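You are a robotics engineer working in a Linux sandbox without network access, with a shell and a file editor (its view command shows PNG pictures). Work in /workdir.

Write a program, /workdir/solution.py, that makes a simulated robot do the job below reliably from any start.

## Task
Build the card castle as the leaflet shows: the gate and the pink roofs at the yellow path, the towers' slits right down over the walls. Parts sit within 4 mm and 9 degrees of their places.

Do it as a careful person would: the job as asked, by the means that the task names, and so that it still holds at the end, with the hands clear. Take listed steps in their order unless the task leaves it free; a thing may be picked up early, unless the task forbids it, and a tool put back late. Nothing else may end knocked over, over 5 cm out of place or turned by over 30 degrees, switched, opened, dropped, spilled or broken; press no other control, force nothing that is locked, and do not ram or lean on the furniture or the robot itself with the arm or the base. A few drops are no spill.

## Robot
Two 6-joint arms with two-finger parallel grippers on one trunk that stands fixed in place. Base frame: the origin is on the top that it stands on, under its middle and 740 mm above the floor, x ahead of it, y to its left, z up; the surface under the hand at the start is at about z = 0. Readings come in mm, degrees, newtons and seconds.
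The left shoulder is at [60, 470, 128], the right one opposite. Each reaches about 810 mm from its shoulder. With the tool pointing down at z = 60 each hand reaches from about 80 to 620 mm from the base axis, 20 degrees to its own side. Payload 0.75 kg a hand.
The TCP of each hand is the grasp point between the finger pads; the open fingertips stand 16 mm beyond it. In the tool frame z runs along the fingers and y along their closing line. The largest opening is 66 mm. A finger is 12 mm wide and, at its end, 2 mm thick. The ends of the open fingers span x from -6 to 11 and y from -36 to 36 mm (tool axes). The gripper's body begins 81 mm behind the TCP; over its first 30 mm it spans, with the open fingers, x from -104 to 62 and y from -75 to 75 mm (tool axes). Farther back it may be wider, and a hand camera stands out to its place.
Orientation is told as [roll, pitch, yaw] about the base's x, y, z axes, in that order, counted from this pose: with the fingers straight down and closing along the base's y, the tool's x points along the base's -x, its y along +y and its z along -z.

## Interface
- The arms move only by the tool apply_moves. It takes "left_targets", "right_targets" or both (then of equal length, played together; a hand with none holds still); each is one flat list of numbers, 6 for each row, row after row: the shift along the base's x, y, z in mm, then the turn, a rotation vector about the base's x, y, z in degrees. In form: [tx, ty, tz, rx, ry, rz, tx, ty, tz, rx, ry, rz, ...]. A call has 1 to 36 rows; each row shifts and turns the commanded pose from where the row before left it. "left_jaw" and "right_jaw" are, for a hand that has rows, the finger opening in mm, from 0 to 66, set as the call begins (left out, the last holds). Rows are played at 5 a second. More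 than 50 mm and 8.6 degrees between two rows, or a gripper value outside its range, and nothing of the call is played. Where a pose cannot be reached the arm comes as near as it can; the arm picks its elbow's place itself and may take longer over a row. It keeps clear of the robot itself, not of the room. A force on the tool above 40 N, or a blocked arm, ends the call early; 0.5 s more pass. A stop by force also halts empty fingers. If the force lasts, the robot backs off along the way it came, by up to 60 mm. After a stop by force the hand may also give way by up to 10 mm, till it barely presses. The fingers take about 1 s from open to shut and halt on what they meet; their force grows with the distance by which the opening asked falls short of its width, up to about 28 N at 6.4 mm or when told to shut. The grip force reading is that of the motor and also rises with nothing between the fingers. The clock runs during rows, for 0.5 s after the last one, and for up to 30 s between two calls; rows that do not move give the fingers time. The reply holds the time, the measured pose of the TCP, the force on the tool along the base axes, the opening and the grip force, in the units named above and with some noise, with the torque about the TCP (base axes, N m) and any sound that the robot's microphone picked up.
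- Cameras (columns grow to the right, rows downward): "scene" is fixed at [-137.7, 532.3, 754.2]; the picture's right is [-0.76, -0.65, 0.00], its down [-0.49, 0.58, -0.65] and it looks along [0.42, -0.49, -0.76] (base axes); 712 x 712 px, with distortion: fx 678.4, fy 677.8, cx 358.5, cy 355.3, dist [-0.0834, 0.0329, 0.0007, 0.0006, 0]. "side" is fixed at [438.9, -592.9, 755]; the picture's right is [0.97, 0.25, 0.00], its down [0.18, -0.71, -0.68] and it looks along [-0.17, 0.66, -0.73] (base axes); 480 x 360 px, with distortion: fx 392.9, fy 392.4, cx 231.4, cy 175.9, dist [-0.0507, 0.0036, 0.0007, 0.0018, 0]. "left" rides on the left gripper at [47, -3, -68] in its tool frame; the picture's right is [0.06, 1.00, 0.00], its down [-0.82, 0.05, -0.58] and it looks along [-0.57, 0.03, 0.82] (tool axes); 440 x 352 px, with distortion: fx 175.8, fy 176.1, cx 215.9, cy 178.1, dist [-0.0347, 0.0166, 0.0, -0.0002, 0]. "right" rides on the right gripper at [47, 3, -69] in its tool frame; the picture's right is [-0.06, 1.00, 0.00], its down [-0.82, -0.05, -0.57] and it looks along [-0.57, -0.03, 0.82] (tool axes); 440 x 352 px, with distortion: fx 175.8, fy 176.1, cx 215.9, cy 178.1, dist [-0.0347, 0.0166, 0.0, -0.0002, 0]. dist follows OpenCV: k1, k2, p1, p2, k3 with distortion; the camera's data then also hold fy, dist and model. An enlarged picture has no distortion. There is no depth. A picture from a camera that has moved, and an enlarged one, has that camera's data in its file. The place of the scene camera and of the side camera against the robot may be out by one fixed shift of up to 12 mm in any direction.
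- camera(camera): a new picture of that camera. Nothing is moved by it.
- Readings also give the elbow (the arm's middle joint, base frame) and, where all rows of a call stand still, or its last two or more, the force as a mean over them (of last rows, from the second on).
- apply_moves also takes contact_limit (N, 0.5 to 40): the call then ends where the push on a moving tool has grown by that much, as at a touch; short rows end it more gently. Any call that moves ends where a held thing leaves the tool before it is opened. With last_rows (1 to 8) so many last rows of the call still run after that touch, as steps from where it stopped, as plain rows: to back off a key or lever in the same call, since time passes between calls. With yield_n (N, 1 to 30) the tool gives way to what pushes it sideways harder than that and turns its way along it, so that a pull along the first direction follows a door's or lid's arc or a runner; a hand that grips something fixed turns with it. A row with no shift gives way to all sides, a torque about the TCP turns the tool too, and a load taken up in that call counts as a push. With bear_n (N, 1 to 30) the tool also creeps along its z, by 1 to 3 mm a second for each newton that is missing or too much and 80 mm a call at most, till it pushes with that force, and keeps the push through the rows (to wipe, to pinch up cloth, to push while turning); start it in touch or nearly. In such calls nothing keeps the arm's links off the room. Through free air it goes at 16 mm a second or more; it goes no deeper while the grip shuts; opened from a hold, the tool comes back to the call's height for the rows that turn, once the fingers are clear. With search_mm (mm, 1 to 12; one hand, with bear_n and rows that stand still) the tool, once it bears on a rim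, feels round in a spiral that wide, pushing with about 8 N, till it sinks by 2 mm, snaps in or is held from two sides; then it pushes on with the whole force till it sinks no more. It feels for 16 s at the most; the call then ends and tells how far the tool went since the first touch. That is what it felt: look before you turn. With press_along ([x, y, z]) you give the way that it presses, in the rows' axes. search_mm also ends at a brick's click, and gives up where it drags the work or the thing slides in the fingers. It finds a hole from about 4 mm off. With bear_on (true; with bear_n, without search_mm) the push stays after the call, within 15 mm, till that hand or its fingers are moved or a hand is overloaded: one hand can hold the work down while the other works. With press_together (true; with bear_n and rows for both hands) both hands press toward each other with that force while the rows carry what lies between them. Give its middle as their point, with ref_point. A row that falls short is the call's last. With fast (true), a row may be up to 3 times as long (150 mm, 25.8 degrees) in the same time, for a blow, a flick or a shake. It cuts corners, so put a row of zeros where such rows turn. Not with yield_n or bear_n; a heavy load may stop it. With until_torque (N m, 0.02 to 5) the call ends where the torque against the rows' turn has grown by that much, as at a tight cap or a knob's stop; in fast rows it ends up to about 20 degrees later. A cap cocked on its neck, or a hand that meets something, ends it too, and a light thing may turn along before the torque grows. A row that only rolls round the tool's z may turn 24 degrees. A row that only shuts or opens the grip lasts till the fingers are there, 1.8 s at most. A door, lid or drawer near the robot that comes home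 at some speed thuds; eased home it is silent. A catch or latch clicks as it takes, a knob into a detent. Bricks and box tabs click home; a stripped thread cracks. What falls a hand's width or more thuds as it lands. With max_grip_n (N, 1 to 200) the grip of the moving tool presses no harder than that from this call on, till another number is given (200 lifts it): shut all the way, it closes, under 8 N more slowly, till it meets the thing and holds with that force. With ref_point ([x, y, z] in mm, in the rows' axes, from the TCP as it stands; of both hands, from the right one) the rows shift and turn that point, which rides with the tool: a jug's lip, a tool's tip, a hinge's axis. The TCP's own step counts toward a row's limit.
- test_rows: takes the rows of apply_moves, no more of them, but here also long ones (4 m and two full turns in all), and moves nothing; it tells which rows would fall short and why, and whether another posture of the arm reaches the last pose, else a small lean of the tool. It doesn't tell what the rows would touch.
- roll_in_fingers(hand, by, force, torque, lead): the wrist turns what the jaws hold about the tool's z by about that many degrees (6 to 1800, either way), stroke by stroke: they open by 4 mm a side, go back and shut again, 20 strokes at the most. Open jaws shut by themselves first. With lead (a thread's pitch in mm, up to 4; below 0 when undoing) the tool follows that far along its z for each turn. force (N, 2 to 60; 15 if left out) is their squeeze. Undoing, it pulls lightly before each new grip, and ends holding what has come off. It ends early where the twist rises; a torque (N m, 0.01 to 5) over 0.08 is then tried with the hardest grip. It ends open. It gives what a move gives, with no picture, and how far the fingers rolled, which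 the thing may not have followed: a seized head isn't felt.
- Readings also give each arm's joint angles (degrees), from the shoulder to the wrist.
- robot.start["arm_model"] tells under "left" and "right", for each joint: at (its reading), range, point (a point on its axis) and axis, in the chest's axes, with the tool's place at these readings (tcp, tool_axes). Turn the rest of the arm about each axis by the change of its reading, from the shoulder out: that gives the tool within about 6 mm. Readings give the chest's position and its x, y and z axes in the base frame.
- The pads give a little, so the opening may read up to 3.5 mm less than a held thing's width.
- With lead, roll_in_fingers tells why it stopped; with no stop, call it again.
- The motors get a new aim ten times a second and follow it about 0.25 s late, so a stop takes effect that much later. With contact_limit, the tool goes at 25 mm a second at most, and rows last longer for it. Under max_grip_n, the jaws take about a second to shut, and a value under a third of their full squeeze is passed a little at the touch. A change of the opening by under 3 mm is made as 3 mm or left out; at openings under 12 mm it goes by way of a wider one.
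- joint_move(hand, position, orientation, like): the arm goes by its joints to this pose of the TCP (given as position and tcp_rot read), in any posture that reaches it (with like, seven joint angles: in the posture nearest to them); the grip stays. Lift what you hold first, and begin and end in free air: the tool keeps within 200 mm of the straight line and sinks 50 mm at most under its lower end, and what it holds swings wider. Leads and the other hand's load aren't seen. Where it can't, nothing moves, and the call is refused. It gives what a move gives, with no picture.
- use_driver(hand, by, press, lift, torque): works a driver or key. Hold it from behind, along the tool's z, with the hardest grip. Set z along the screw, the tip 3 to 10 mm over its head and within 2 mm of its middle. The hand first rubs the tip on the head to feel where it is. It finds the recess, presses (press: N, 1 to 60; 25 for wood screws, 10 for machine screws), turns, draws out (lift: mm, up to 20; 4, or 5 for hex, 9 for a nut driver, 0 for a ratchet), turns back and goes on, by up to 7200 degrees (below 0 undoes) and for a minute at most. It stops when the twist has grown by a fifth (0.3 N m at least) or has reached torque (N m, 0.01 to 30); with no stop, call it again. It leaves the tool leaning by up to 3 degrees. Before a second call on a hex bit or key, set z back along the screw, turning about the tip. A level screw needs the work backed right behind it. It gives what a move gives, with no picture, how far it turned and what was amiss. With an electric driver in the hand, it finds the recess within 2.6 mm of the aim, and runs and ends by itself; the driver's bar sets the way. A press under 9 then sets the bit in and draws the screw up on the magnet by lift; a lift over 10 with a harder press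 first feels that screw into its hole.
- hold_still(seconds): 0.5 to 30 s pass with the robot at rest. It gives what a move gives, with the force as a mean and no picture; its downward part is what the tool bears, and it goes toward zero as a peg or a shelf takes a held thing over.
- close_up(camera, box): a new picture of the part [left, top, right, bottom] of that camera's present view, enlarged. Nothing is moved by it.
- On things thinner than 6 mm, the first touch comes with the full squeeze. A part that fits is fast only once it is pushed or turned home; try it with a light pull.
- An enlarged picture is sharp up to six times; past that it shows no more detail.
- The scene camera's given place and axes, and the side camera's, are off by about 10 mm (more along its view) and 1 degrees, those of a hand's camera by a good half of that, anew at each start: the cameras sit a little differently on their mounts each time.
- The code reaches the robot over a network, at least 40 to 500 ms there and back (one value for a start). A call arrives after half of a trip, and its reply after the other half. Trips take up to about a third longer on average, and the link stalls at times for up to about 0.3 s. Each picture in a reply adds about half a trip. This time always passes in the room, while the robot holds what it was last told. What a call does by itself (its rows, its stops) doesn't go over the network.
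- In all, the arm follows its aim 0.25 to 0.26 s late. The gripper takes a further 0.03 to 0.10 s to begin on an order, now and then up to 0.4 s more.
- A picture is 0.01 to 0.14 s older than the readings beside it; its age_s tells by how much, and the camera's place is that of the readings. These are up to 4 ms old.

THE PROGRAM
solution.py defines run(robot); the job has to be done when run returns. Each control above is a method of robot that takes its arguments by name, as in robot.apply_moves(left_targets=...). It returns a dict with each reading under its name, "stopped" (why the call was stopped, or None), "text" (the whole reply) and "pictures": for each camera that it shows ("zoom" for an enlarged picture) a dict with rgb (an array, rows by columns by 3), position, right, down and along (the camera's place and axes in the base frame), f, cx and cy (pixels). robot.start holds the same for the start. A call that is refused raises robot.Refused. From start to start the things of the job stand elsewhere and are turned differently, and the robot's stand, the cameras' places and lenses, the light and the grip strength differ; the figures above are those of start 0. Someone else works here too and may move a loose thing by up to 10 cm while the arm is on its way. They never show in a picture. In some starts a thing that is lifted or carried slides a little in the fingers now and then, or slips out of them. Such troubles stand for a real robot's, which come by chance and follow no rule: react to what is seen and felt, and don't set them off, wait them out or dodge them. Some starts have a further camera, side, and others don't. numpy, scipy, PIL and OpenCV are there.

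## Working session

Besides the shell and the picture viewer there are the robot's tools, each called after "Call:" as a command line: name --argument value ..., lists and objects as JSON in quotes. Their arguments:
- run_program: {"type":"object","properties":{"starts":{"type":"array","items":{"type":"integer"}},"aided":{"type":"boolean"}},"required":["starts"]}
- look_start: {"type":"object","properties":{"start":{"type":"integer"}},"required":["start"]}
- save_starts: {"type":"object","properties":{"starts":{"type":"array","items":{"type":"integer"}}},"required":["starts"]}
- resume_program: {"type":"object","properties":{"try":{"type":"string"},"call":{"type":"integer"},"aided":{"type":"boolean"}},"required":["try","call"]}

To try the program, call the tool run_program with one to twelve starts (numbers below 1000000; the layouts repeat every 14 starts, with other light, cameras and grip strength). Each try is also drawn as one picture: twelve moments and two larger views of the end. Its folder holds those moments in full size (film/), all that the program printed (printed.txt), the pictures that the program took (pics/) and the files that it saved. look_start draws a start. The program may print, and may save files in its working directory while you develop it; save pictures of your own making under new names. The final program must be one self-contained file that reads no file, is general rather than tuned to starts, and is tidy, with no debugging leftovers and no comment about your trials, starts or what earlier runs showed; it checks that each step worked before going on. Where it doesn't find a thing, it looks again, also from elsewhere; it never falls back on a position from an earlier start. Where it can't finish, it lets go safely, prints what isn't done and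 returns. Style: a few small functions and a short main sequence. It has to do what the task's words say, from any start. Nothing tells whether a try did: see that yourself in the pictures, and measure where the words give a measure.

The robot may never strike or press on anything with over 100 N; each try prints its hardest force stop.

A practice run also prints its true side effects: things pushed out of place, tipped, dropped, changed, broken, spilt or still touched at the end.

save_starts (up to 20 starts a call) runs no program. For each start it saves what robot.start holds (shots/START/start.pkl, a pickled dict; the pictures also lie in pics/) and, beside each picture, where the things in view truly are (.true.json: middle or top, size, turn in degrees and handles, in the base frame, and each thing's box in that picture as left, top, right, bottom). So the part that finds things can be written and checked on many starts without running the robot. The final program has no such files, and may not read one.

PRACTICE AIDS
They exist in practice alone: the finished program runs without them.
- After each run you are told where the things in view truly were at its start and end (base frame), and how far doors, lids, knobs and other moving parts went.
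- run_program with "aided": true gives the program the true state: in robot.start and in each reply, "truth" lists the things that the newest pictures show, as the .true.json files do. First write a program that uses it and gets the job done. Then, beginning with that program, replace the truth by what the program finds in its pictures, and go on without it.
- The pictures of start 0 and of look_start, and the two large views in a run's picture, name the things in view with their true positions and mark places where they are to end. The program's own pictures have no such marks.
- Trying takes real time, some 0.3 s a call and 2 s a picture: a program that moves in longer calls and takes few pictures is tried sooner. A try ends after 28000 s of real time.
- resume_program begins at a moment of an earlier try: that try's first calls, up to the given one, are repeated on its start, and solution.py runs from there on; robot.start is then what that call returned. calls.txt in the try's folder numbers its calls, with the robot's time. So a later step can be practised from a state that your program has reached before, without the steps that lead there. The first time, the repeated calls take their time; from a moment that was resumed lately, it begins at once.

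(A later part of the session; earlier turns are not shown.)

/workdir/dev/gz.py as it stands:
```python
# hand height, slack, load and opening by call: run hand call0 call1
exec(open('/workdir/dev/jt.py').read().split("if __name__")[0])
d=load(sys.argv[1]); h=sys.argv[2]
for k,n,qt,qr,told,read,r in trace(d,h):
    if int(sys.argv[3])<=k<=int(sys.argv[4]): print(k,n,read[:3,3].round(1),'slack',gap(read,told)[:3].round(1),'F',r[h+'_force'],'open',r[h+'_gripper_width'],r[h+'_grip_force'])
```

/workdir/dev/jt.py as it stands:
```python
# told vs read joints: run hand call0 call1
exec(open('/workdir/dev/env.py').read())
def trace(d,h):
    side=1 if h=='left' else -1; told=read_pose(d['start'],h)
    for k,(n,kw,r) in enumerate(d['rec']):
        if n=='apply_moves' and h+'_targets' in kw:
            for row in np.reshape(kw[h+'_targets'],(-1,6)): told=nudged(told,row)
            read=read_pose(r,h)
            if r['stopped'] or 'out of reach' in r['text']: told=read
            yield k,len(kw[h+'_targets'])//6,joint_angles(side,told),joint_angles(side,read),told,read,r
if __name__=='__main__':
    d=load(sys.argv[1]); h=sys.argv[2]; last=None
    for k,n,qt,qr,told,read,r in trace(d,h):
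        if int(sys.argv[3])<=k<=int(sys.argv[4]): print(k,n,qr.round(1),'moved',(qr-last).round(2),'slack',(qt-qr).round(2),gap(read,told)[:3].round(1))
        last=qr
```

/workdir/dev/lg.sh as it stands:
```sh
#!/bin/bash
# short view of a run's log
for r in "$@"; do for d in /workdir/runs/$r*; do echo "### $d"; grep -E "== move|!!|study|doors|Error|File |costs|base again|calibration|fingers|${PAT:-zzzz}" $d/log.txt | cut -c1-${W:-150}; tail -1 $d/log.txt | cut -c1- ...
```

Call:
run_program --starts '[2,3,5,12,13,18,20,22]' --aided true

```text
start 2: the program ran to its end; ended at 883 s after 502 calls; force stops 0; side effects: none; picture: runs/043_start2/film.png
truly, at the start (base frame, mm): castle base middle [160.0, -30.0, 10.0], turned -90.0 degrees; gate wall middle [40.0, 216.0, 38.0], turned -95.0 degrees; slit tower middle [211.0, 283.0, 54.0], turned -130.0 degrees; pink tower roof middle [7.0, -214.0, 39.0], turned 101.0 degrees; castle wall middle [85.0, 212.0, 38.0], turned -95.0 degrees; slit tower middle [138.0, 78.0, 33.0], turned -8.0 degrees; pink tower roof middle [135.0, -324.0, 39.0], turned 130.0 degrees; castle wall middle [130.0, 208.0, 38.0], turned -95.0 degrees; slit tower middle [211.0, -174.0, 54.0], turned -111.0 degrees; blue tower roof middle [25.0, -323.0, 39.0], turned 20.0 degrees; castle wall middle [-4.0, 220.0, 38.0], turned -95.0 degrees; slit tower middle [318.0, -292.0, 22.0], turned -86.0 degrees; blue tower roof middle [129.0, -187.0, 39.0], turned -76.0 degrees; coin chute middle [330.0, -695.0, 46.0], turned 180.0 degrees; tower board middle [110.0, -258.0, 3.0], turned -89.0 degrees; castle leaflet middle [438.0, -56.0, 133.0], turned -83.0 degrees
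truly, at the end (base frame, mm): castle base middle [160.0, -30.0, 10.0], turned -90.0 degrees; gate wall middle [93.0, -30.0, 44.0], turned -90.0 degrees; slit tower middle [211.0, 283.0, 54.0], turned -130.0 degrees; pink tower roof middle [7.0, -214.0, 39.0], turned 101.0 degrees; castle wall middle [225.0, -29.0, 44.0], turned -90.0 degrees; slit tower middle [322.0, 272.0, 48.0], turned 13.0 degrees; pink tower roof middle [135.0, -324.0, 39.0], turned 130.0 degrees; castle wall middle [159.0, 36.0, 44.0], turned 0.0 degrees; slit tower middle [211.0, -174.0, 54.0], turned -111.0 degrees; blue tower roof middle [25.0, -323.0, 39.0], turned 20.0 degrees; castle wall middle [160.0, -95.0, 44.0], turned 0.0 degrees; slit tower middle [318.0, -292.0, 22.0], turned -86.0 degrees; blue tower roof middle [129.0, -187.0, 39.0], turned -76.0 degrees; castle leaflet middle [438.0, -56.0, 133.0], turned -83.0 degrees; tower board middle [110.0, -258.0, 3.0], turned -89.0 degrees; wall board middle [110.0, 210.0, 10.0], turned -95.0 degrees
Looking again: dropped.
Looking again: dropped.
Looking again: dropped.
enough built

start 3: the program ran to its end; ended at 1466 s after 750 calls; force stops 0; side effects: none; picture: runs/043_start3/film.png
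truly, at the start (base frame, mm): castle base middle [201.0, -26.0, 10.0], turned -92.0 degrees; gate wall middle [44.0, 218.0, 38.0], turned -93.0 degrees; slit tower middle [201.0, 281.0, 54.0], turned -106.0 degrees; pink tower roof middle [36.0, -179.0, 39.0], turned -73.0 degrees; castle wall middle [89.0, 216.0, 38.0], turned -93.0 degrees; slit tower middle [209.0, 144.0, 54.0], turned 170.0 degrees; pink tower roof middle [142.0, -301.0, 39.0], turned 83.0 degrees; castle wall middle [134.0, 214.0, 38.0], turned -93.0 degrees; slit tower middle [248.0, -195.0, 54.0], turned 52.0 degrees; blue tower roof middle [26.0, -288.0, 39.0], turned -60.0 degrees; castle wall middle [-1.0, 220.0, 38.0], turned -93.0 degrees; slit tower middle [273.0, -325.0, 54.0], turned 22.0 degrees; blue tower roof middle [152.0, -215.0, 39.0], turned 83.0 degrees; tower board middle [147.0, -258.0, 3.0], turned -97.0 degrees; coin chute middle [330.0, -695.0, 46.0], turned -180.0 degrees; castle leaflet middle [443.0, -65.0, 133.0], turned -90.0 degrees
truly, at the end (base frame, mm): castle base middle [201.0, -26.0, 10.0], turned -92.0 degrees; gate wall middle [136.0, -24.0, 44.0], turned -92.0 degrees; slit tower middle [201.0, 281.0, 54.0], turned -106.0 degrees; pink tower roof middle [36.0, -179.0, 39.0], turned -73.0 degrees; castle wall middle [199.0, -95.0, 44.0], turned -2.0 degrees; slit tower middle [209.0, 144.0, 54.0], turned 170.0 degrees; pink tower roof middle [142.0, -301.0, 39.0], turned 83.0 degrees; castle wall middle [266.0, -27.0, 44.0], turned -92.0 degrees; slit tower middle [248.0, -195.0, 54.0], turned 52.0 degrees; blue tower roof middle [26.0, -288.0, 39.0], turned -60.0 degrees; castle wall middle [204.0, 39.0, 44.0], turned -2.0 degrees; slit tower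 middle [273.0, -325.0, 54.0], turned 22.0 degrees; blue tower roof middle [152.0, -215.0, 39.0], turned 83.0 degrees; castle leaflet middle [443.0, -65.0, 133.0], turned -90.0 degrees; tower board middle [147.0, -258.0, 3.0], turned -97.0 degrees; wall board middle [114.0, 215.0, 10.0], turned -93.0 degrees
Looking again: dropped.
Looking again: there is nowhere to put the gate.
Looking again: there is nowhere to put the gate.
Looking again: dropped.
Looking again: dropped.
enough built

start 5: the program ran to its end; ended at 687 s after 354 calls; force stops 0; side effects: none; picture: runs/043_start5/film.png
truly, at the start (base frame, mm): castle base middle [166.0, 21.0, 10.0], turned -87.0 degrees; gate wall middle [54.0, 255.0, 38.0], turned -85.0 degrees; slit tower middle [189.0, 336.0, 54.0], turned 81.0 degrees; pink tower roof middle [13.0, -168.0, 39.0], turned 106.0 degrees; castle wall middle [99.0, 259.0, 38.0], turned -85.0 degrees; slit tower middle [195.0, 246.0, 54.0], turned 18.0 degrees; pink tower roof middle [136.0, -308.0, 36.0], turned 5.0 degrees; castle wall middle [144.0, 263.0, 38.0], turned -85.0 degrees; slit tower middle [320.0, -85.0, 22.0], turned 100.0 degrees; blue tower roof middle [-8.0, -290.0, 39.0], turned 96.0 degrees; castle wall middle [10.0, 251.0, 38.0], turned -85.0 degrees; slit tower middle [217.0, -368.0, 22.0], turned 3.0 degrees; blue tower roof middle [125.0, -167.0, 39.0], turned 90.0 degrees; coin chute middle [330.0, -645.0, 46.0], turned -180.0 degrees; tower board middle [125.0, -210.0, 3.0], turned -90.0 degrees; castle leaflet middle [470.0, -90.0, 133.0], turned -85.0 degrees
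truly, at the end (base frame, mm): castle base middle [166.0, 21.0, 10.0], turned -87.0 degrees; gate wall middle [101.0, 18.0, 44.0], turned -87.0 degrees; slit tower middle [189.0, 336.0, 54.0], turned 81.0 degrees; pink tower roof middle [13.0, -168.0, 39.0], turned 106.0 degrees; castle wall middle [231.0, 25.0, 44.0], turned -87.0 degrees; slit tower middle [195.0, 246.0, 54.0], turned 18.0 degrees; pink tower roof middle [136.0, -308.0, 36.0], turned 5.0 degrees; castle wall middle [162.0, 90.0, 44.0], turned 3.0 degrees; slit tower middle [320.0, -85.0, 22.0], turned 100.0 degrees; blue tower roof middle [-8.0, -290.0, 39.0], turned 96.0 degrees; castle wall middle [169.0, -44.0, 44.0], turned 3.0 degrees; slit tower middle [217.0, -368.0, 22.0], turned 3.0 degrees; blue tower roof middle [125.0, -167.0, 39.0], turned 90.0 degrees; castle leaflet middle [470.0, -90.0, 133.0], turned -85.0 degrees; tower board middle [125.0, -210.0, 3.0], turned -90.0 degrees; wall board middle [124.0, 261.0, 10.0], turned -85.0 degrees
Looking again: dropped.
enough built

start 12: the program ran to its end; ended at 1247 s after 535 calls; force stops 0; side effects: none; picture: runs/043_start12/film.png
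truly, at the start (base frame, mm): castle base middle [160.0, 20.0, 10.0], turned -90.0 degrees; gate wall middle [51.0, 239.0, 38.0], turned -85.0 degrees; slit tower middle [228.0, 409.0, 22.0], turned -163.0 degrees; pink tower roof middle [44.0, -112.0, 36.0], turned 4.0 degrees; castle wall middle [95.0, 243.0, 38.0], turned -85.0 degrees; slit tower middle [227.0, 173.0, 54.0], turned 120.0 degrees; pink tower roof middle [125.0, -253.0, 39.0], turned 90.0 degrees; castle wall middle [140.0, 247.0, 38.0], turned -85.0 degrees; slit tower middle [198.0, -82.0, 34.0], turned 173.0 degrees; blue tower roof middle [4.0, -257.0, 39.0], turned -32.0 degrees; castle wall middle [6.0, 235.0, 38.0], turned -85.0 degrees; slit tower middle [251.0, -370.0, 22.0], turned 22.0 degrees; blue tower roof middle [125.0, -167.0, 39.0], turned 90.0 degrees; coin chute middle [330.0, -645.0, 46.0], turned 180.0 degrees; tower board middle [125.0, -210.0, 3.0], turned -90.0 degrees; castle leaflet middle [432.0, 4.0, 133.0], turned -105.0 degrees
truly, at the end (base frame, mm): castle base middle [160.0, 20.0, 10.0], turned -90.0 degrees; gate wall middle [91.0, 20.0, 44.0], turned -90.0 degrees; slit tower middle [228.0, 409.0, 22.0], turned -163.0 degrees; pink tower roof middle [44.0, -112.0, 36.0], turned 4.0 degrees; castle wall middle [223.0, 21.0, 44.0], turned -90.0 degrees; slit tower middle [226.0, 173.0, 54.0], turned 120.0 degrees; pink tower roof middle [125.0, -253.0, 39.0], turned 90.0 degrees; castle wall middle [160.0, 85.0, 44.0], turned 0.0 degrees; slit tower middle [350.0, 441.0, 48.0], turned -139.0 degrees; blue tower roof middle [4.0, -257.0, 39.0], turned -32.0 degrees; castle wall middle [53.0, 121.0, 15.0], turned -52.0 degrees; slit tower middle [251.0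, -370.0, 22.0], turned 22.0 degrees; blue tower roof middle [125.0, -167.0, 39.0], turned 90.0 degrees; wall board middle [120.0, 246.0, 10.0], turned -85.0 degrees; tower board middle [125.0, -210.0, 3.0], turned -90.0 degrees; castle leaflet middle [432.0, 4.0, 133.0], turned -105.0 degrees
Looking again: dropped.
Looking again: there is nowhere to put the wall.
Looking again: a wall isn't where it was.
Looking again: the wall isn't in the fingers.
Not done: 1 x wall, 4 x tower, 2 x blue roof, 2 x pink roof

start 13: the program ran to its end; ended at 1153 s after 653 calls; force stops 0; side effects: none; picture: runs/043_start13/film.png
truly, at the start (base frame, mm): castle base middle [184.0, -36.0, 10.0], turned -91.0 degrees; gate wall middle [56.0, 208.0, 38.0], turned -92.0 degrees; slit tower middle [219.0, 276.0, 54.0], turned 19.0 degrees; pink tower roof middle [22.0, -195.0, 39.0], turned -159.0 degrees; castle wall middle [101.0, 206.0, 38.0], turned -92.0 degrees; slit tower middle [360.0, 99.0, 22.0], turned 29.0 degrees; pink tower roof middle [134.0, -275.0, 39.0], turned 173.0 degrees; castle wall middle [146.0, 204.0, 38.0], turned -92.0 degrees; slit tower middle [212.0, -214.0, 54.0], turned -17.0 degrees; blue tower roof middle [3.0, -309.0, 39.0], turned -45.0 degrees; castle wall middle [11.0, 210.0, 38.0], turned -92.0 degrees; slit tower middle [255.0, -325.0, 54.0], turned 166.0 degrees; blue tower roof middle [134.0, -193.0, 39.0], turned -53.0 degrees; coin chute middle [330.0, -695.0, 46.0], turned 180.0 degrees; tower board middle [135.0, -256.0, 3.0], turned -88.0 degrees; castle leaflet middle [509.0, -66.0, 133.0], turned -84.0 degrees
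truly, at the end (base frame, mm): castle base middle [184.0, -36.0, 10.0], turned -91.0 degrees; gate wall middle [115.0, -35.0, 44.0], turned -91.0 degrees; slit tower middle [219.0, 275.0, 54.0], turned 19.0 degrees; pink tower roof middle [22.0, -195.0, 39.0], turned -159.0 degrees; castle wall middle [187.0, 27.0, 44.0], turned -1.0 degrees; slit tower middle [361.0, 100.0, 22.0], turned 29.0 degrees; pink tower roof middle [134.0, -275.0, 39.0], turned 173.0 degrees; castle wall middle [184.0, -99.0, 44.0], turned -1.0 degrees; slit tower middle [212.0, -214.0, 54.0], turned -17.0 degrees; blue tower roof middle [3.0, -309.0, 39.0], turned -45.0 degrees; castle wall middle [250.0, -37.0, 44.0], turned -91.0 degrees; slit tower middle [255.0, -325.0, 54.0], turned 166.0 degrees; blue tower roof middle [134.0, -193.0, 39.0], turned -53.0 degrees; castle leaflet middle [509.0, -66.0, 133.0], turned -84.0 degrees; tower board middle [135.0, -256.0, 3.0], turned -88.0 degrees; wall board middle [126.0, 204.0, 10.0], turned -92.0 degrees
Looking again: dropped.
Looking again: dropped.
Looking again: stopped in row 1 (left hand): the held thing left the tool; the commanded pose is now the measured one.
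Looking again: the wall sits badly in the fingers.
enough built

start 18: the program ran to its end; ended at 1205 s after 576 calls; force stops 0; side effects: none; picture: runs/043_start18/film.png
truly, at the start (base frame, mm): castle base middle [182.0, 39.0, 10.0], turned -89.0 degrees; gate wall middle [35.0, 258.0, 38.0], turned -94.0 degrees; slit tower middle [160.0, 359.0, 50.0], turned -141.0 degrees; pink tower roof middle [3.0, -152.0, 39.0], turned -32.0 degrees; castle wall middle [80.0, 255.0, 38.0], turned -94.0 degrees; slit tower middle [232.0, 218.0, 54.0], turned 59.0 degrees; pink tower roof middle [117.0, -260.0, 39.0], turned 84.0 degrees; castle wall middle [125.0, 252.0, 38.0], turned -94.0 degrees; slit tower middle [244.0, -189.0, 54.0], turned -57.0 degrees; blue tower roof middle [2.0, -288.0, 39.0], turned -18.0 degrees; castle wall middle [-10.0, 262.0, 38.0], turned -94.0 degrees; slit tower middle [186.0, -257.0, 54.0], turned -103.0 degrees; blue tower roof middle [125.0, -120.0, 36.0], turned -176.0 degrees; castle leaflet middle [498.0, -4.0, 133.0], turned -81.0 degrees; tower board middle [122.0, -217.0, 3.0], turned -96.0 degrees; wall board middle [105.0, 253.0, 10.0], turned -94.0 degrees
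truly, at the end (base frame, mm): castle base middle [182.0, 39.0, 10.0], turned -89.0 degrees; gate wall middle [120.0, 38.0, 44.0], turned -89.0 degrees; slit tower middle [158.0, 358.0, 50.0], turned -143.0 degrees; pink tower roof middle [3.0, -152.0, 39.0], turned -32.0 degrees; castle wall middle [70.0, 239.0, 22.0], turned -96.0 degrees; slit tower middle [230.0, 216.0, 54.0], turned 60.0 degrees; pink tower roof middle [117.0, -260.0, 39.0], turned 84.0 degrees; castle wall middle [251.0, 42.0, 44.0], turned -89.0 degrees; slit tower middle [244.0, -189.0, 54.0], turned -57.0 degrees; blue tower roof middle [2.0, -288.0, 39.0], turned -18.0 degrees; castle wall middle [181.0, 100.0, 44.0], turned 1.0 degrees; slit tower middle [186.0, -257.0, 54.0], turned -103.0 degrees; blue tower roof middle [125.0, -120.0, 36.0], turned -176.0 degrees; wall board middle [102.0, 250.0, 10.0], turned -93.0 degrees; tower board middle [122.0, -217.0, 3.0], turned -96.0 degrees; castle leaflet middle [498.0, -4.0, 133.0], turned -81.0 degrees
Looking again: dropped.
Looking again: dropped.
Looking again: the fingers met something.
Looking again: the fingers met something.
Looking again: the fingers met something.
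Looking again: the fingers met something.
Not done: 1 x wall, 4 x tower, 2 x blue roof, 2 x pink roof

start 20: the program ran to its end; ended at 895 s after 407 calls; force stops 0; side effects: none; picture: runs/043_start20/film.png
truly, at the start (base frame, mm): castle base middle [166.0, 26.0, 10.0], turned -90.0 degrees; gate wall middle [74.0, 264.0, 38.0], turned -90.0 degrees; slit tower middle [217.0, 312.0, 54.0], turned 156.0 degrees; pink tower roof middle [21.0, -148.0, 39.0], turned -84.0 degrees; castle wall middle [119.0, 264.0, 38.0], turned -90.0 degrees; slit tower middle [209.0, 192.0, 54.0], turned -135.0 degrees; pink tower roof middle [141.0, -248.0, 39.0], turned 82.0 degrees; castle wall middle [164.0, 264.0, 38.0], turned -90.0 degrees; slit tower middle [258.0, -146.0, 54.0], turned 157.0 degrees; blue tower roof middle [16.0, -285.0, 36.0], turned 112.0 degrees; castle wall middle [29.0, 265.0, 38.0], turned -90.0 degrees; slit tower middle [256.0, -259.0, 54.0], turned -142.0 degrees; blue tower roof middle [153.0, -163.0, 39.0], turned 82.0 degrees; coin chute middle [330.0, -645.0, 46.0], turned -180.0 degrees; wall board middle [144.0, 264.0, 10.0], turned -90.0 degrees; tower board middle [147.0, -205.0, 3.0], turned -98.0 degrees
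truly, at the end (base frame, mm): castle base middle [166.0, 26.0, 10.0], turned -90.0 degrees; gate wall middle [101.0, 26.0, 44.0], turned -90.0 degrees; slit tower middle [217.0, 312.0, 54.0], turned 156.0 degrees; pink tower roof middle [21.0, -148.0, 39.0], turned -84.0 degrees; castle wall middle [119.0, 264.0, 38.0], turned -90.0 degrees; slit tower middle [212.0, 201.0, 54.0], turned -127.0 degrees; pink tower roof middle [141.0, -248.0, 39.0], turned 82.0 degrees; castle wall middle [216.0, 127.0, 17.0], turned -85.0 degrees; slit tower middle [258.0, -146.0, 54.0], turned 157.0 degrees; blue tower roof middle [16.0, -285.0, 36.0], turned 112.0 degrees; castle wall middle [29.0, 265.0, 38.0], turned -90.0 degrees; slit tower middle [256.0, -259.0, 54.0], turned -142.0 degrees; blue tower roof middle [153.0, -163.0, 39.0], turned 82.0 degrees; wall board middle [144.0, 264.0, 10.0], turned -90.0 degrees; castle leaflet middle [455.0, 47.0, 133.0], turned -78.0 degrees; tower board middle [147.0, -205.0, 3.0], turned -98.0 degrees
Looking again: dropped.
Looking again: the wall isn't in the fingers.
Looking again: the wall isn't in the fingers.
Looking again: the wall isn't in the fingers.
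Not done: 3 x wall, 4 x tower, 2 x blue roof, 2 x pink roof

start 22: the program ran to its end; ended at 1113 s after 617 calls; force stops 0; side effects: none; picture: runs/043_start22/film.png
truly, at the start (base frame, mm): castle base middle [169.0, -32.0, 10.0], turned -93.0 degrees; gate wall middle [77.0, 184.0, 38.0], turned -87.0 degrees; slit tower middle [236.0, 327.0, 48.0], turned -120.0 degrees; pink tower roof middle [6.0, -196.0, 39.0], turned 75.0 degrees; castle wall middle [122.0, 187.0, 38.0], turned -87.0 degrees; slit tower middle [216.0, 168.0, 54.0], turned -19.0 degrees; pink tower roof middle [166.0, -272.0, 39.0], turned 96.0 degrees; castle wall middle [167.0, 189.0, 38.0], turned -87.0 degrees; slit tower middle [235.0, -191.0, 54.0], turned 2.0 degrees; blue tower roof middle [-17.0, -288.0, 36.0], turned -43.0 degrees; castle wall middle [32.0, 182.0, 38.0], turned -87.0 degrees; slit tower middle [248.0, -318.0, 54.0], turned 156.0 degrees; blue tower roof middle [143.0, -200.0, 39.0], turned -97.0 degrees; tower board middle [137.0, -263.0, 3.0], turned -93.0 degrees; coin chute middle [330.0, -695.0, 46.0], turned -180.0 degrees; castle leaflet middle [485.0, -133.0, 133.0], turned -109.0 degrees
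truly, at the end (base frame, mm): castle base middle [169.0, -32.0, 10.0], turned -93.0 degrees; gate wall middle [104.0, -28.0, 44.0], turned -93.0 degrees; slit tower middle [236.0, 327.0, 48.0], turned -120.0 degrees; pink tower roof middle [6.0, -196.0, 39.0], turned 75.0 degrees; castle wall middle [164.0, -97.0, 44.0], turned 177.0 degrees; slit tower middle [216.0, 168.0, 54.0], turned -19.0 degrees; pink tower roof middle [166.0, -272.0, 39.0], turned 96.0 degrees; castle wall middle [171.0, 28.0, 44.0], turned -3.0 degrees; slit tower middle [235.0, -191.0, 54.0], turned 2.0 degrees; blue tower roof middle [-17.0, -288.0, 36.0], turned -43.0 degrees; castle wall middle [229.0, -36.0, 44.0], turned 87.0 degrees; slit tower middle [248.0, -318.0, 54.0], turned 156.0 degrees; blue tower roof middle [143.0, -200.0, 39.0], turned -97.0 degrees; castle leaflet middle [485.0, -133.0, 133.0], turned -109.0 degrees; tower board middle [137.0, -263.0, 3.0], turned -93.0 degrees; wall board middle [147.0, 188.0, 10.0], turned -87.0 degrees
Looking again: dropped.
Looking again: dropped.
Looking again: dropped.
enough built
```

```bash
cd /workdir; PAT="gripped|barred" W=125 dev/lg.sh 043 | grep -v -E "costs|fingers (l|r)|calibration|doors|study tower|base again|TROUBLE dropped|built gate" | awk '/###/{print;d=0} /DROP/{d=1} d{print}'
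```

```text
### /workdir/runs/043_start12
  455 !! DROP wall [ 61.53 136.12 115.24] 0.24
  511 study wall [ 43. 127.  15.] [-0.93 -1.37 -1.23  1.45  0.54 -1.19] 0.99 #122 #123 #124
  514 == move wall [ 43. 127.  15.] None [294. 265.  -1.] left 38.44 -135.0 363
  519 gripped 32.5 6.6 [ 0.3  -0.29  2.58 -0.28 -0.23 -0.1 ]
  528 !! TROUBLE there is nowhere to put the wall 375
  611 study wall [ 51. 134.  14.] [-1.03  1.85 -4.05  3.93 -3.59 -3.67] 0.46 #140 #141 #142
  612 == move wall [ 51. 134.  14.] 1 [156. -45.  11.] left 8.04 -45.0 455
  616 !! TROUBLE a wall isn't where it was 457
  660 study wall [ 45. 128.  15.] [  45.56   32.01    0.14 -104.68  144.84  -19.94] 0.99 #156 #157 #158
  663 == move wall [ 45. 128.  15.] None [303. 248.   2.] left 38.16 -140.0 518
  668 gripped 10.1 10.5 [ 0.71  0.51  3.71  0.14 -0.01  0.2 ]
  670 !! TROUBLE the wall isn't in the fingers 531
  670 !! TROUBLE the wall isn't in the fingers 531
### /workdir/runs/043_start13
  251 !! DROP gate [108.47  56.75 138.98] 0.55
  333 study wall [77. 57. 12.] [ 1.32  0.95  0.78 -0.9   0.02  0.37] 0.9 #24 #25 #26
  344 == move gate [77. 57. 12.] None [335. 409.  -1.] left 35.7 -135.0 205
  351 gripped 32.5 8.1 [ 1.96 -1.53  3.12 -0.29 -0.06  0.29]
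  397 study gate [221. 144.   8.] [-1.21  0.    3.21 -0.31  0.37  0.14] 0.88 #31 #32 #33
  400 == move gate [221. 144.   8.] 0 [119. -36.  12.] left 21.44 -70.0 241
  406 gripped 32.5 7.3 [-2.34  0.77  0.09  0.17  0.54 -0.33]
  456 == move wall [106. 203.  40.] 3 [188.  27.  14.] left 0.59 -25.0 290
  459 gripped 32.5 8.3 [ 0.01 -0.24  1.3  -0.    0.09  0.36]
  476 == move wall [151. 201.  39.] 2 [251. -41.  14.] left 1.62 -10.0 331
  480 gripped 32.5 8.0 [-0.01 -0.85  0.61 -0.01 -0.07 -0.05]
  483 !! DROP wall [210.76 212.18 175.44] 0.17
  535 study wall [153. 169.  22.] [ 0.98 -0.49  1.29  0.43 -0.29  0.04] 0.98 #102 #103 #104
  536 == move wall [ 16. 210.  42.] 2 [250. -41.  12.] left 4.71 -25.0 407
  544 gripped 32.5 7.0 [-1.96  0.31  0.96  0.04 -0.27 -0.5 ]
  562 == move wall [153. 169.  22.] 1 [ 182. -104.   14.] left 22.89 55.0 461
  568 gripped 32.5 8.6 [-0.47 -0.5   3.68  0.2  -0.19 -0.22]
  569 !! TROUBLE stopped in row 1 (left hand): the held thing left the tool; the commanded pose is now the measured one 474
  607 study wall [153. 170.  23.] [ 0.95  1.15  1.32 -0.23 -0.19  0.63] 0.98 #144 #145 #146
  608 == move wall [153. 170.  23.] 1 [ 182. -104.   13.] left 25.2 55.0 535
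  614 gripped 32.5 7.8 [-0.07 -0.16  3.28 -0.05  0.06  0.09]
  615 !! TROUBLE the wall sits badly in the fingers 549
  624 !! DROP wall [371.79 382.68  56.03] 0.93
  678 study wall [372. 384.  -1.] [ 1.1  -0.03  0.77  1.21  0.98 -0.14] 0.95 #159 #160 #161
  680 == move wall [372. 384.  -1.] 1 [ 182. -104.   12.] left 8.8 -45.0 614
  685 gripped 32.5 4.4 [ 0.63  0.12 -0.38 -0.5  -0.08  0.65]
### /workdir/runs/043_start18
  244 !! DROP gate [123.2   39.99  88.64] 0.91
  315 study wall [124.  38.  44.] [-1.4  -0.65 -0.52  0.    4.32 -0.63] 0.74 #21 #22 #23
  318 == move wall [128. 252.  39.] 2 [252.  41.  11.] left 0.02 -20.0 199
  324 gripped 32.5 5.6 [-0.22  0.46  0.21  0.13 -0.11  0.02]
  355 == move wall [ 84. 255.  41.] 3 [184. 103.  12.] left 0.49 -30.0 245
  360 gripped 32.5 6.6 [ 0.67  0.12  0.9   0.01 -0.16 -0.07]
  363 !! DROP wall [ 92.81 244.99  84.31] 0.06
  433 study wall [ 76. 242.  23.] [-0.66 -0.25  0.23 -0.18 -1.07 -0.29] 0.98 #66 #67 #68
  435 == move wall [ -4. 261.  45.] 3 [185. 105.  11.] left 2.01 -35.0 322
  447 gripped 32.5 6.8 [ 0.74  0.1   1.26  0.16 -0.29  0.12]
  470 == move wall [ 76. 242.  23.] None [323. 492.  -1.] left 34.38 -135.0 361
  474 !! TROUBLE the fingers met something 369
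  513 study wall [ 75. 240.  23.] [-1.42 -2.49  0.96  0.21 -0.03  0.44] 0.97 #108 #109 #110
  517 == move wall [ 75. 240.  23.] None [360. 440.  -1.] left 36.67 -135.0 430
  521 !! TROUBLE the fingers met something 437
  563 study wall [ 74. 240.  23.] [-0.31 -0.67  0.76  0.15 -0.12  0.02] 0.97 #122 #123 #124
  569 == move wall [ 74. 240.  23.] None [296. 406.  -1.] left 39.45 130.0 498
  573 !! TROUBLE the fingers met something 505
  614 study wall [ 74. 239.  23.] [ 0.64 -1.58 -0.54 -0.82  0.86 -0.63] 0.98 #136 #137 #138
  621 == move wall [ 74. 239.  23.] None [332. 418.  -1.] left 39.84 -135.0 566
  624 !! TROUBLE the fingers met something 572
  624 !! TROUBLE the fingers met something 572
### /workdir/runs/043_start2
  334 !! DROP gate [ 72.86 124.49 140.12] 0.35
  387 study wall [ 74. 124.  39.] [-0.04  1.25 -0.06  0.17  0.71  0.54] 0.84 #30 #31 #32
  388 == move gate [ 74. 124.  39.] 0 [100. -28.  12.] left 2.68 -45.0 232
  392 gripped 32.4 6.4 [ 0.36 -0.28  1.6   0.01 -0.2  -0.38]
  425 == move wall [133. 210.  39.] 2 [232. -27.  14.] left 0.7 -20.0 270
  431 gripped 34.3 3.6 [ 0.15 -0.37  0.74  0.25 -0.06 -0.06]
  434 !! DROP wall [158.96 156.71 104.21] 0.22
  481 == move wall [ 88. 213.  38.] 2 [230. -27.  12.] left 1.02 -25.0 342
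  487 gripped 32.4 6.7 [0.47 0.06 0.85 0.14 0.18 0.23]
  500 == move wall [160. 154.  39.] 3 [166.  37.  13.] left 2.19 -35.0 382
  504 gripped 32.4 7.9 [-0.03 -0.58  1.17  0.25 -0.27  0.08]
  508 !! DROP wall [164.16  39.34  93.66] 0.79
  556 study wall [163.  38.  43.] [-0.99 -0.41 -0.73 -1.44  0.05  1.44] 0.95 #104 #105 #106
  557 == move wall [ -2. 222.  41.] 1 [165. -93.  12.] left 4.84 -45.0 462
  563 gripped 32.4 7.3 [-0.02 -0.68  0.73 -0.08 -0.44 -0.22]
### /workdir/runs/043_start20
  278 !! DROP wall [206.01 113.48 155.3 ] 0.61
  358 study wall [177. 124.  15.] [ 0.25 -0.21 -2.2   1.18  0.41 -0.36] 0.94 #47 #48 #49
  368 == move wall [177. 124.  15.] None [330. 393.  -1.] left 15.15 -10.0 238
  377 gripped 0.0 9.4 [4.23 0.85 1.77 0.08 0.17 0.44]
  378 !! TROUBLE the wall isn't in the fingers 254
  467 study wall [203. 121.  16.] [ 0.42 -0.14 -2.12  1.01  0.11 -0.18] 0.97 #60 #61 #62
  477 == move wall [203. 121.  16.] None [281. 413.  -1.] left 14.26 -30.0 317
  484 gripped 48.8 3.7 [ 3.67  2.53 -0.82  0.27 -0.34  1.48]
  485 !! TROUBLE the wall isn't in the fingers 328
  524 study wall [198. 125.  14.] [-4.97  7.78 -3.7   0.04  2.32  6.65] 0.99 #73 #74 #75
  531 == move wall [198. 125.  14.] None [383. 442.  -1.] left 14.14 -10.0 391
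  537 gripped 0.0 22.0 [ 2.97  1.    2.68  0.17 -0.11  0.4 ]
  539 !! TROUBLE the wall isn't in the fingers 403
  539 !! TROUBLE the wall isn't in the fingers 403
### /workdir/runs/043_start22
  226 !! DROP gate [ 86.99 142.14  98.49] 0.15
  310 study wall [ 75. 140.  19.] [ 63.37  -9.01  -3.44  27.75 170.91  46.8 ] 0.92 #18 #19 #20
  320 == move gate [ 75. 140.  19.] None [425. 237.   2.] left 34.76 -125.0 200
  325 gripped 32.6 4.9 [-0.09 -0.79  3.56  0.12 -0.05 -0.11]
  347 study gate [407. 210.   0.] [-0.43 -0.3  -1.26 -0.42  0.13 -0.34] 0.89 #25 #26 #27
  347 == move gate [407. 210.   0.] 0 [105. -28.  12.] left 7.42 -50.0 233
  358 gripped 32.6 5.5 [-0.23 -1.6  -1.22 -0.64 -0.15  0.15]
  387 == move wall [119. 190.  36.] 3 [175.  33.  13.] left 1.66 -20.0 274
  392 gripped 32.6 5.8 [-0.44  0.47  1.07  0.15  0.18  0.12]
  396 !! DROP wall [162.55  91.94 112.65] 0.54
  471 study wall [149.  68.  16.] [-0.28  0.   -0.05  0.85 -0.42 -0.27] 0.99 #63 #64 #65
  479 == move wall [149.  68.  16.] None [361. 182.  -1.] left 13.04 -20.0 353
  484 gripped 54.7 5.4 [-0.58  0.73  2.71  0.07  0.12  0.15]
  498 study wall [361. 150.   1.] [ 1.06 -0.41  1.85 -0.38  0.27 -0.49] 0.98 #70 #71 #72
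  499 == move wall [165. 192.  35.] 3 [173.  33.  12.] left 3.25 -15.0 385
  504 gripped 32.6 5.4 [-0.04  0.06  1.31  0.03  0.08  0.12]
  520 == move wall [ 30. 183.  38.] 1 [168. -97.  14.] left 4.4 -40.0 424
  523 gripped 32.6 6.0 [-0.29 -0.39  1.91  0.22 -0.18 -0.12]
  528 !! DROP wall [165.87 -97.68 190.15] 0.7
  591 study wall [171. -68.  18.] [ 0.42 -0.06 -0.92  0.05  0.06  0.25] 0.96 #112 #113 #114
  599 == move wall [171. -68.  18.] None [ 231. -474.   -1.] right 13.79 -93.43 502
  604 gripped 54.7 4.1 [ 0.57 -2.    0.54 -0.63 -0.2   0.21]
  622 study wall [ 258. -457.    3.] [ 0.05 -0.61  4.54  0.11 -0.56 -1.31] 0.94 #119 #120 #121
  624 == move wall [ 258. -457.    3.] 2 [234. -35.  12.] right 7.38 -55.0 537
  629 gripped 32.6 6.0 [ 1.52 -2.08 -0.72  0.2  -0.29 -0.61]
  645 == move wall [361. 150.   1.] 1 [168. -97.  14.] right 9.8 -50.0 577
  651 gripped 32.6 5.8 [ 1.97 -1.49 -0.61 -0.09  0.14  0.49]
### /workdir/runs/043_start3
  241 !! DROP gate [ 86.41 130.38 145.13] 0.34
  329 study wall [ 52. 137.  11.] [ 61.95  -1.04  -1.95   4.09 175.8   35.77] 0.9 #18 #19 #20
  338 == move gate [ 52. 137.  11.] None [298. 242.   2.] left 36.01 -140.0 200
  350 gripped 32.8 3.4 [ 0.54 -0.01  1.37  0.13 -0.22  0.23]
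  364 !! TROUBLE there is nowhere to put the gate 218
  457 study wall [ 53. 135.  11.] [ 56.85   1.32  -4.16  -2.99 172.89  34.32] 0.9 #27 #28 #29
  466 == move gate [ 53. 135.  11.] None [317. 388.   2.] left 38.61 -140.0 295
  474 gripped 32.8 4.3 [ 0.21 -0.21  1.27  0.14 -0.01  0.62]
  483 !! TROUBLE there is nowhere to put the gate 313
  548 study wall [ 56. 136.  12.] [-0.82  1.25 -0.38 -0.62 -1.33  1.2 ] 0.89 #36 #37 #38
  557 == move gate [ 56. 136.  12.] None [298. 242.  -1.] left 40.27 -130.0 390
  562 gripped 32.4 7.3 [-0.15  0.54  1.79  0.03 -0.21  0.01]
  580 study gate [301. 208.   6.] [ 0.63 -2.05  7.59  0.34  3.74  0.17] 0.9 #43 #44 #45
  581 == move gate [301. 208.   6.] 0 [144. -23.  12.] right 18.34 40.0 422
  589 gripped 32.4 7.0 [-1.07  0.3   2.81 -0.19  0.04  0.03]
  609 == move wall [ 96. 217.  39.] 3 [209.  37.  11.] left 0.61 -25.0 463
  613 gripped 32.4 7.8 [ 1.27 -0.11  0.11 -0.07 -0.13  0.03]
  616 !! DROP wall [158.5  130.31 129.92] 0.4
  683 study wall [138. 116.  11.] [  38.88   47.65   -7.22 -133.18  107.9    -5.9 ] 0.98 #81 #82 #83
  698 == move wall [138. 116.  11.] None [295. 326.   2.] left 26.56 -110.0 540
  703 gripped 32.4 6.6 [-1.1   0.2   2.92  0.29  0.19 -0.08]
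  718 study wall [317. 348.   3.] [-0.77 -0.18  1.02  0.    0.   -0.54] 0.93 #88 #89 #90
  720 == move wall [141. 216.  39.] 2 [274. -28.  12.] left 1.66 -10.0 574
  725 gripped 32.4 8.2 [ 0.48  0.26  0.99  0.03 -0.01 -0.25]
  742 == move wall [  6. 221.  41.] 3 [209.  37.  11.] left 5.46 -30.0 615
  750 gripped 32.4 6.8 [-0.68  0.11  2.67 -0.07 -0.39 -0.28]
  754 !! DROP wall [212.01  40.27  89.18] 0.93
  803 study wall [212.  40.  43.] [ 0.41 -0.02 -0.44 -0.54  0.04  0.06] 0.88 #132 #133 #134
  805 == move wall [317. 348.   3.] 1 [207. -90.  12.] left 7.43 -45.0 709
  810 gripped 32.4 7.5 [-0.62 -0.45 -0.79  0.35 -0.26 -0.12]
### /workdir/runs/043_start5
  344 !! DROP wall [ 29.43 219.39 127.46] 0.11
  394 == move wall [ 29. 219.  39.] 1 [171. -43.  12.] left 5.44 -40.0 319
  401 gripped 32.6 7.9 [-0.25 -0.23  1.2  -0.14 -0.09 -0.31]
```

```bash
cd /workdir; grep -A5 -E "== move wall \[(177|203|198)" runs/043_start20/log.txt | cut -c1-130; python3 dev/gz.py 043_start20 left 238 253;  grep -A3 -E "== move wall \[ 7[456]" runs/043_start18/log.txt | cut -c1-130; python3 dev/gz.py 043_start18 left 361 369;  python3 dev/gz.py 043_start18 left 430 437
```

```text
  368 == move wall [177. 124.  15.] None [330. 393.  -1.] left 15.15 -10.0 238
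  372 refit wall [-0.21 -0.28  1.27  0.25 -0.16  0.19] 0.98 [193] #50
  373 refit wall [ 0.41 -0.21  0.09 -0.01 -0.09 -0.01] 0.96 [184] #51
  377 gripped 0.0 9.4 [4.23 0.85 1.77 0.08 0.17 0.44]
  378 !! TROUBLE the wall isn't in the fingers 254
  383 base [-0.4  -1.82  2.   -0.03 -0.17  0.04] 0.8 443 #52
--
  477 == move wall [203. 121.  16.] None [281. 413.  -1.] left 14.26 -30.0 317
  480 refit wall [ 0.01 -0.34  0.92  0.02 -0.37  0.32] 0.98 [117] #63
  481 refit wall [-0.04 -0.12  0.26 -0.04 -0.08 -0.04] 1.0 [128] #64
  484 gripped 48.8 3.7 [ 3.67  2.53 -0.82  0.27 -0.34  1.48]
  485 !! TROUBLE the wall isn't in the fingers 328
  490 base [-0.53 -1.63  1.66 -0.08 -0.2   0.05] 0.86 444 #65
--
  531 == move wall [198. 125.  14.] None [383. 442.  -1.] left 14.14 -10.0 391
  533 refit wall [-0.21 -0.2   1.85  0.15 -0.19  0.28] 0.99 [189] #76
  534 refit wall [-0.01 -0.24  0.11 -0.02 -0.1  -0.01] 1.0 [181] #77
  537 gripped 0.0 22.0 [ 2.97  1.    2.68  0.17 -0.11  0.4 ]
  539 !! TROUBLE the wall isn't in the fingers 403
238 36 [174.9  75.5 111.3] slack [-1.  -1.8  0.3] F [0.2, -0.7, 1.8] open 61.7 0.1
239 1 [173.8  75.3  91.1] slack [-0.2 -1.4  0.5] F [-0.2, -0.7, 1.4] open 61.7 0.0
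241 5 [175.6  76.7  48.4] slack [ 1.3 -1.8  1.3] F [0.8, -0.9, 1.9] open 61.7 0.0
242 2 [176.3  76.2  50.9] slack [ 2.1 -6.  13.1] F [-0.4, -1.8, -2.5] open 61.7 0.0
244 3 [177.1  75.6  47.5] slack [-0.8 -1.9  0.9] F [0.0, -0.2, 2.3] open 61.7 0.0
245 2 [177.1  75.3  45.6] slack [-1.3 -1.3  0.3] F [1.4, -0.2, 2.4] open 61.7 0.1
246 2 [176.7  76.3  41.8] slack [-1.4 -1.7  1. ] F [0.9, -0.3, 1.7] open 61.7 0.1
247 1 [176.2  76.5  40. ] slack [-0.2 -5.   3.7] F [-1.0, 2.1, 1.1] open 61.7 0.1
248 2 [176.5  75.7  38.9] slack [ 0.9 -5.4  2.9] F [-1.8, 5.3, 4.5] open 61.7 0.5
249 1 [176.6  74.3  38.9] slack [ 0.1 -0.7 -0.4] F [0.6, 0.4, 11.8] open 62.0 1.4
250 2 [176.5  74.4  39. ] slack [ 0.3  1.4 -1.4] F [-0.1, -1.2, 7.9] open 61.7 0.0
251 8 [172.2  75.   38.3] slack [ 4.6  0.8 -0.7] F [-1.4, -1.5, 7.2] open 0.0 9.4
252 7 [175.9  76.3  55.9] slack [ 2.6 -6.  13.6] F [-0.3, -1.1, -3.3] open 0.0 8.7
253 4 [176.6  76.4  85.1] slack [ 1.8 -5.2 14.6] F [1.0, -1.4, -3.8] open 0.0 9.1
  470 == move wall [ 76. 242.  23.] None [323. 492.  -1.] left 34.38 -135.0 361
  471 refit wall [-0.03  0.25 -1.11 -0.19  0.12  0.28] 0.99 [136] #97
  472 refit wall [-0.04  0.18  0.2  -0.14  0.04  0.13] 0.95 [183] #98
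  474 !! TROUBLE the fingers met something 369
--
  517 == move wall [ 75. 240.  23.] None [360. 440.  -1.] left 36.67 -135.0 430
  518 refit wall [-0.11  0.44 -1.13 -0.03  0.    0.08] 0.99 [135] #111
  519 refit wall [-0.14 -0.03 -0.01 -0.06  0.08  0.04] 0.98 [169] #112
  521 !! TROUBLE the fingers met something 437
--
  569 == move wall [ 74. 240.  23.] None [296. 406.  -1.] left 39.45 130.0 498
  571 refit wall [ 0.25  0.47 -0.23 -0.03 -0.51  0.06] 0.99 [114] #125
  572 refit wall [-0.84  0.37  1.14  0.77 -0.45  0.76] 0.83 [79] #126
  573 !! TROUBLE the fingers met something 505
--
  621 == move wall [ 74. 239.  23.] None [332. 418.  -1.] left 39.84 -135.0 566
  622 refit wall [ 0.09  0.54 -1.08 -0.04  0.06  0.  ] 0.99 [134] #139
  623 refit wall [-0.17  0.01 -0.21 -0.06  0.    0.09] 0.97 [167] #140
  624 !! TROUBLE the fingers met something 572
361 12 [ 50.  248.2  87. ] slack [ 1.8 -4.3  3.8] F [1.0, -3.6, -0.3] open 38.8 0.1
363 6 [ 49.8 248.7  42.1] slack [ 2.1 -2.9 -0.2] F [0.0, -0.1, 2.0] open 38.8 0.0
364 1 [ 50.8 250.1  41.1] slack [ 2.  -3.7  2.6] F [0.3, -3.8, -0.5] open 38.8 0.0
366 3 [ 50.8 250.3  36.6] slack [ 0.3 -2.6  0. ] F [0.9, 0.4, 1.6] open 38.8 0.1
367 2 [ 50.6 250.   36. ] slack [-0.1 -2.4 -1.5] F [3.1, 0.9, 9.7] open 37.8 0.1
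368 3 [ 50.8 248.7  35.4] slack [-1.1 -0.7 -4.6] F [4.1, 8.0, 21.7] open 37.2 0.0
369 3 [ 50.5 248.4  35. ] slack [-0.8 -0.4 -4.2] F [3.5, 6.2, 20.7] open 44.0 0.0
430 6 [ 50.9 268.5  86.9] slack [ 2.  -2.8  3.7] F [1.4, -3.2, 0.3] open 39.1 0.1
432 6 [ 51.1 269.3  41.4] slack [ 1.8 -2.6  1.4] F [0.7, -0.3, 1.4] open 39.1 0.1
434 3 [ 51.  270.1  36.1] slack [ 1.7 -3.2  2.4] F [-0.4, 0.2, -0.2] open 39.1 0.0
435 2 [ 50.6 268.6  36. ] slack [ 1.2 -2.9  2.8] F [3.0, -2.8, 1.0] open 38.8 0.1
436 3 [ 51.  267.4  35. ] slack [ 1.3  0.4 -1.9] F [2.2, 4.5, 18.6] open 38.4 0.1
437 3 [ 51.3 267.5  35.1] slack [ 1.   0.3 -2. ] F [0.9, -0.6, 0.2] open 46.8 0.1
```

```bash
cd /workdir; ls; wc -l src/*.py; cat dev/mk.sh; cat /tmp/p.py
```

```text
__pycache__
dev
mont.py
pics
runs
shots
show_true.py
solution.py
src
start0
    63 src/a_geom.py
   245 src/b_vision.py
   112 src/c_models.py
   204 src/d_arm.py
    97 src/e_calib.py
   405 src/f_plan.py
   272 src/f_see.py
   402 src/g_act.py
   126 src/h_main.py
  1926 total
#!/bin/bash
cd /workdir; cat src/*.py dev/hdr.py "$@" > solution.py; python3 -m py_compile solution.py && wc -l solution.py
import re
def sub(f,a,b):
    s=open(f).read(); assert s.count(a)==1,(f,a,s.count(a)); open(f,'w').write(s.replace(a,b))
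def block(f,start,end,new):
    s=open(f).read(); i=s.index(start); j=s.index(end,i+1) if end else len(s); open(f,'w').write(s[:i]+new+s[j:])
```

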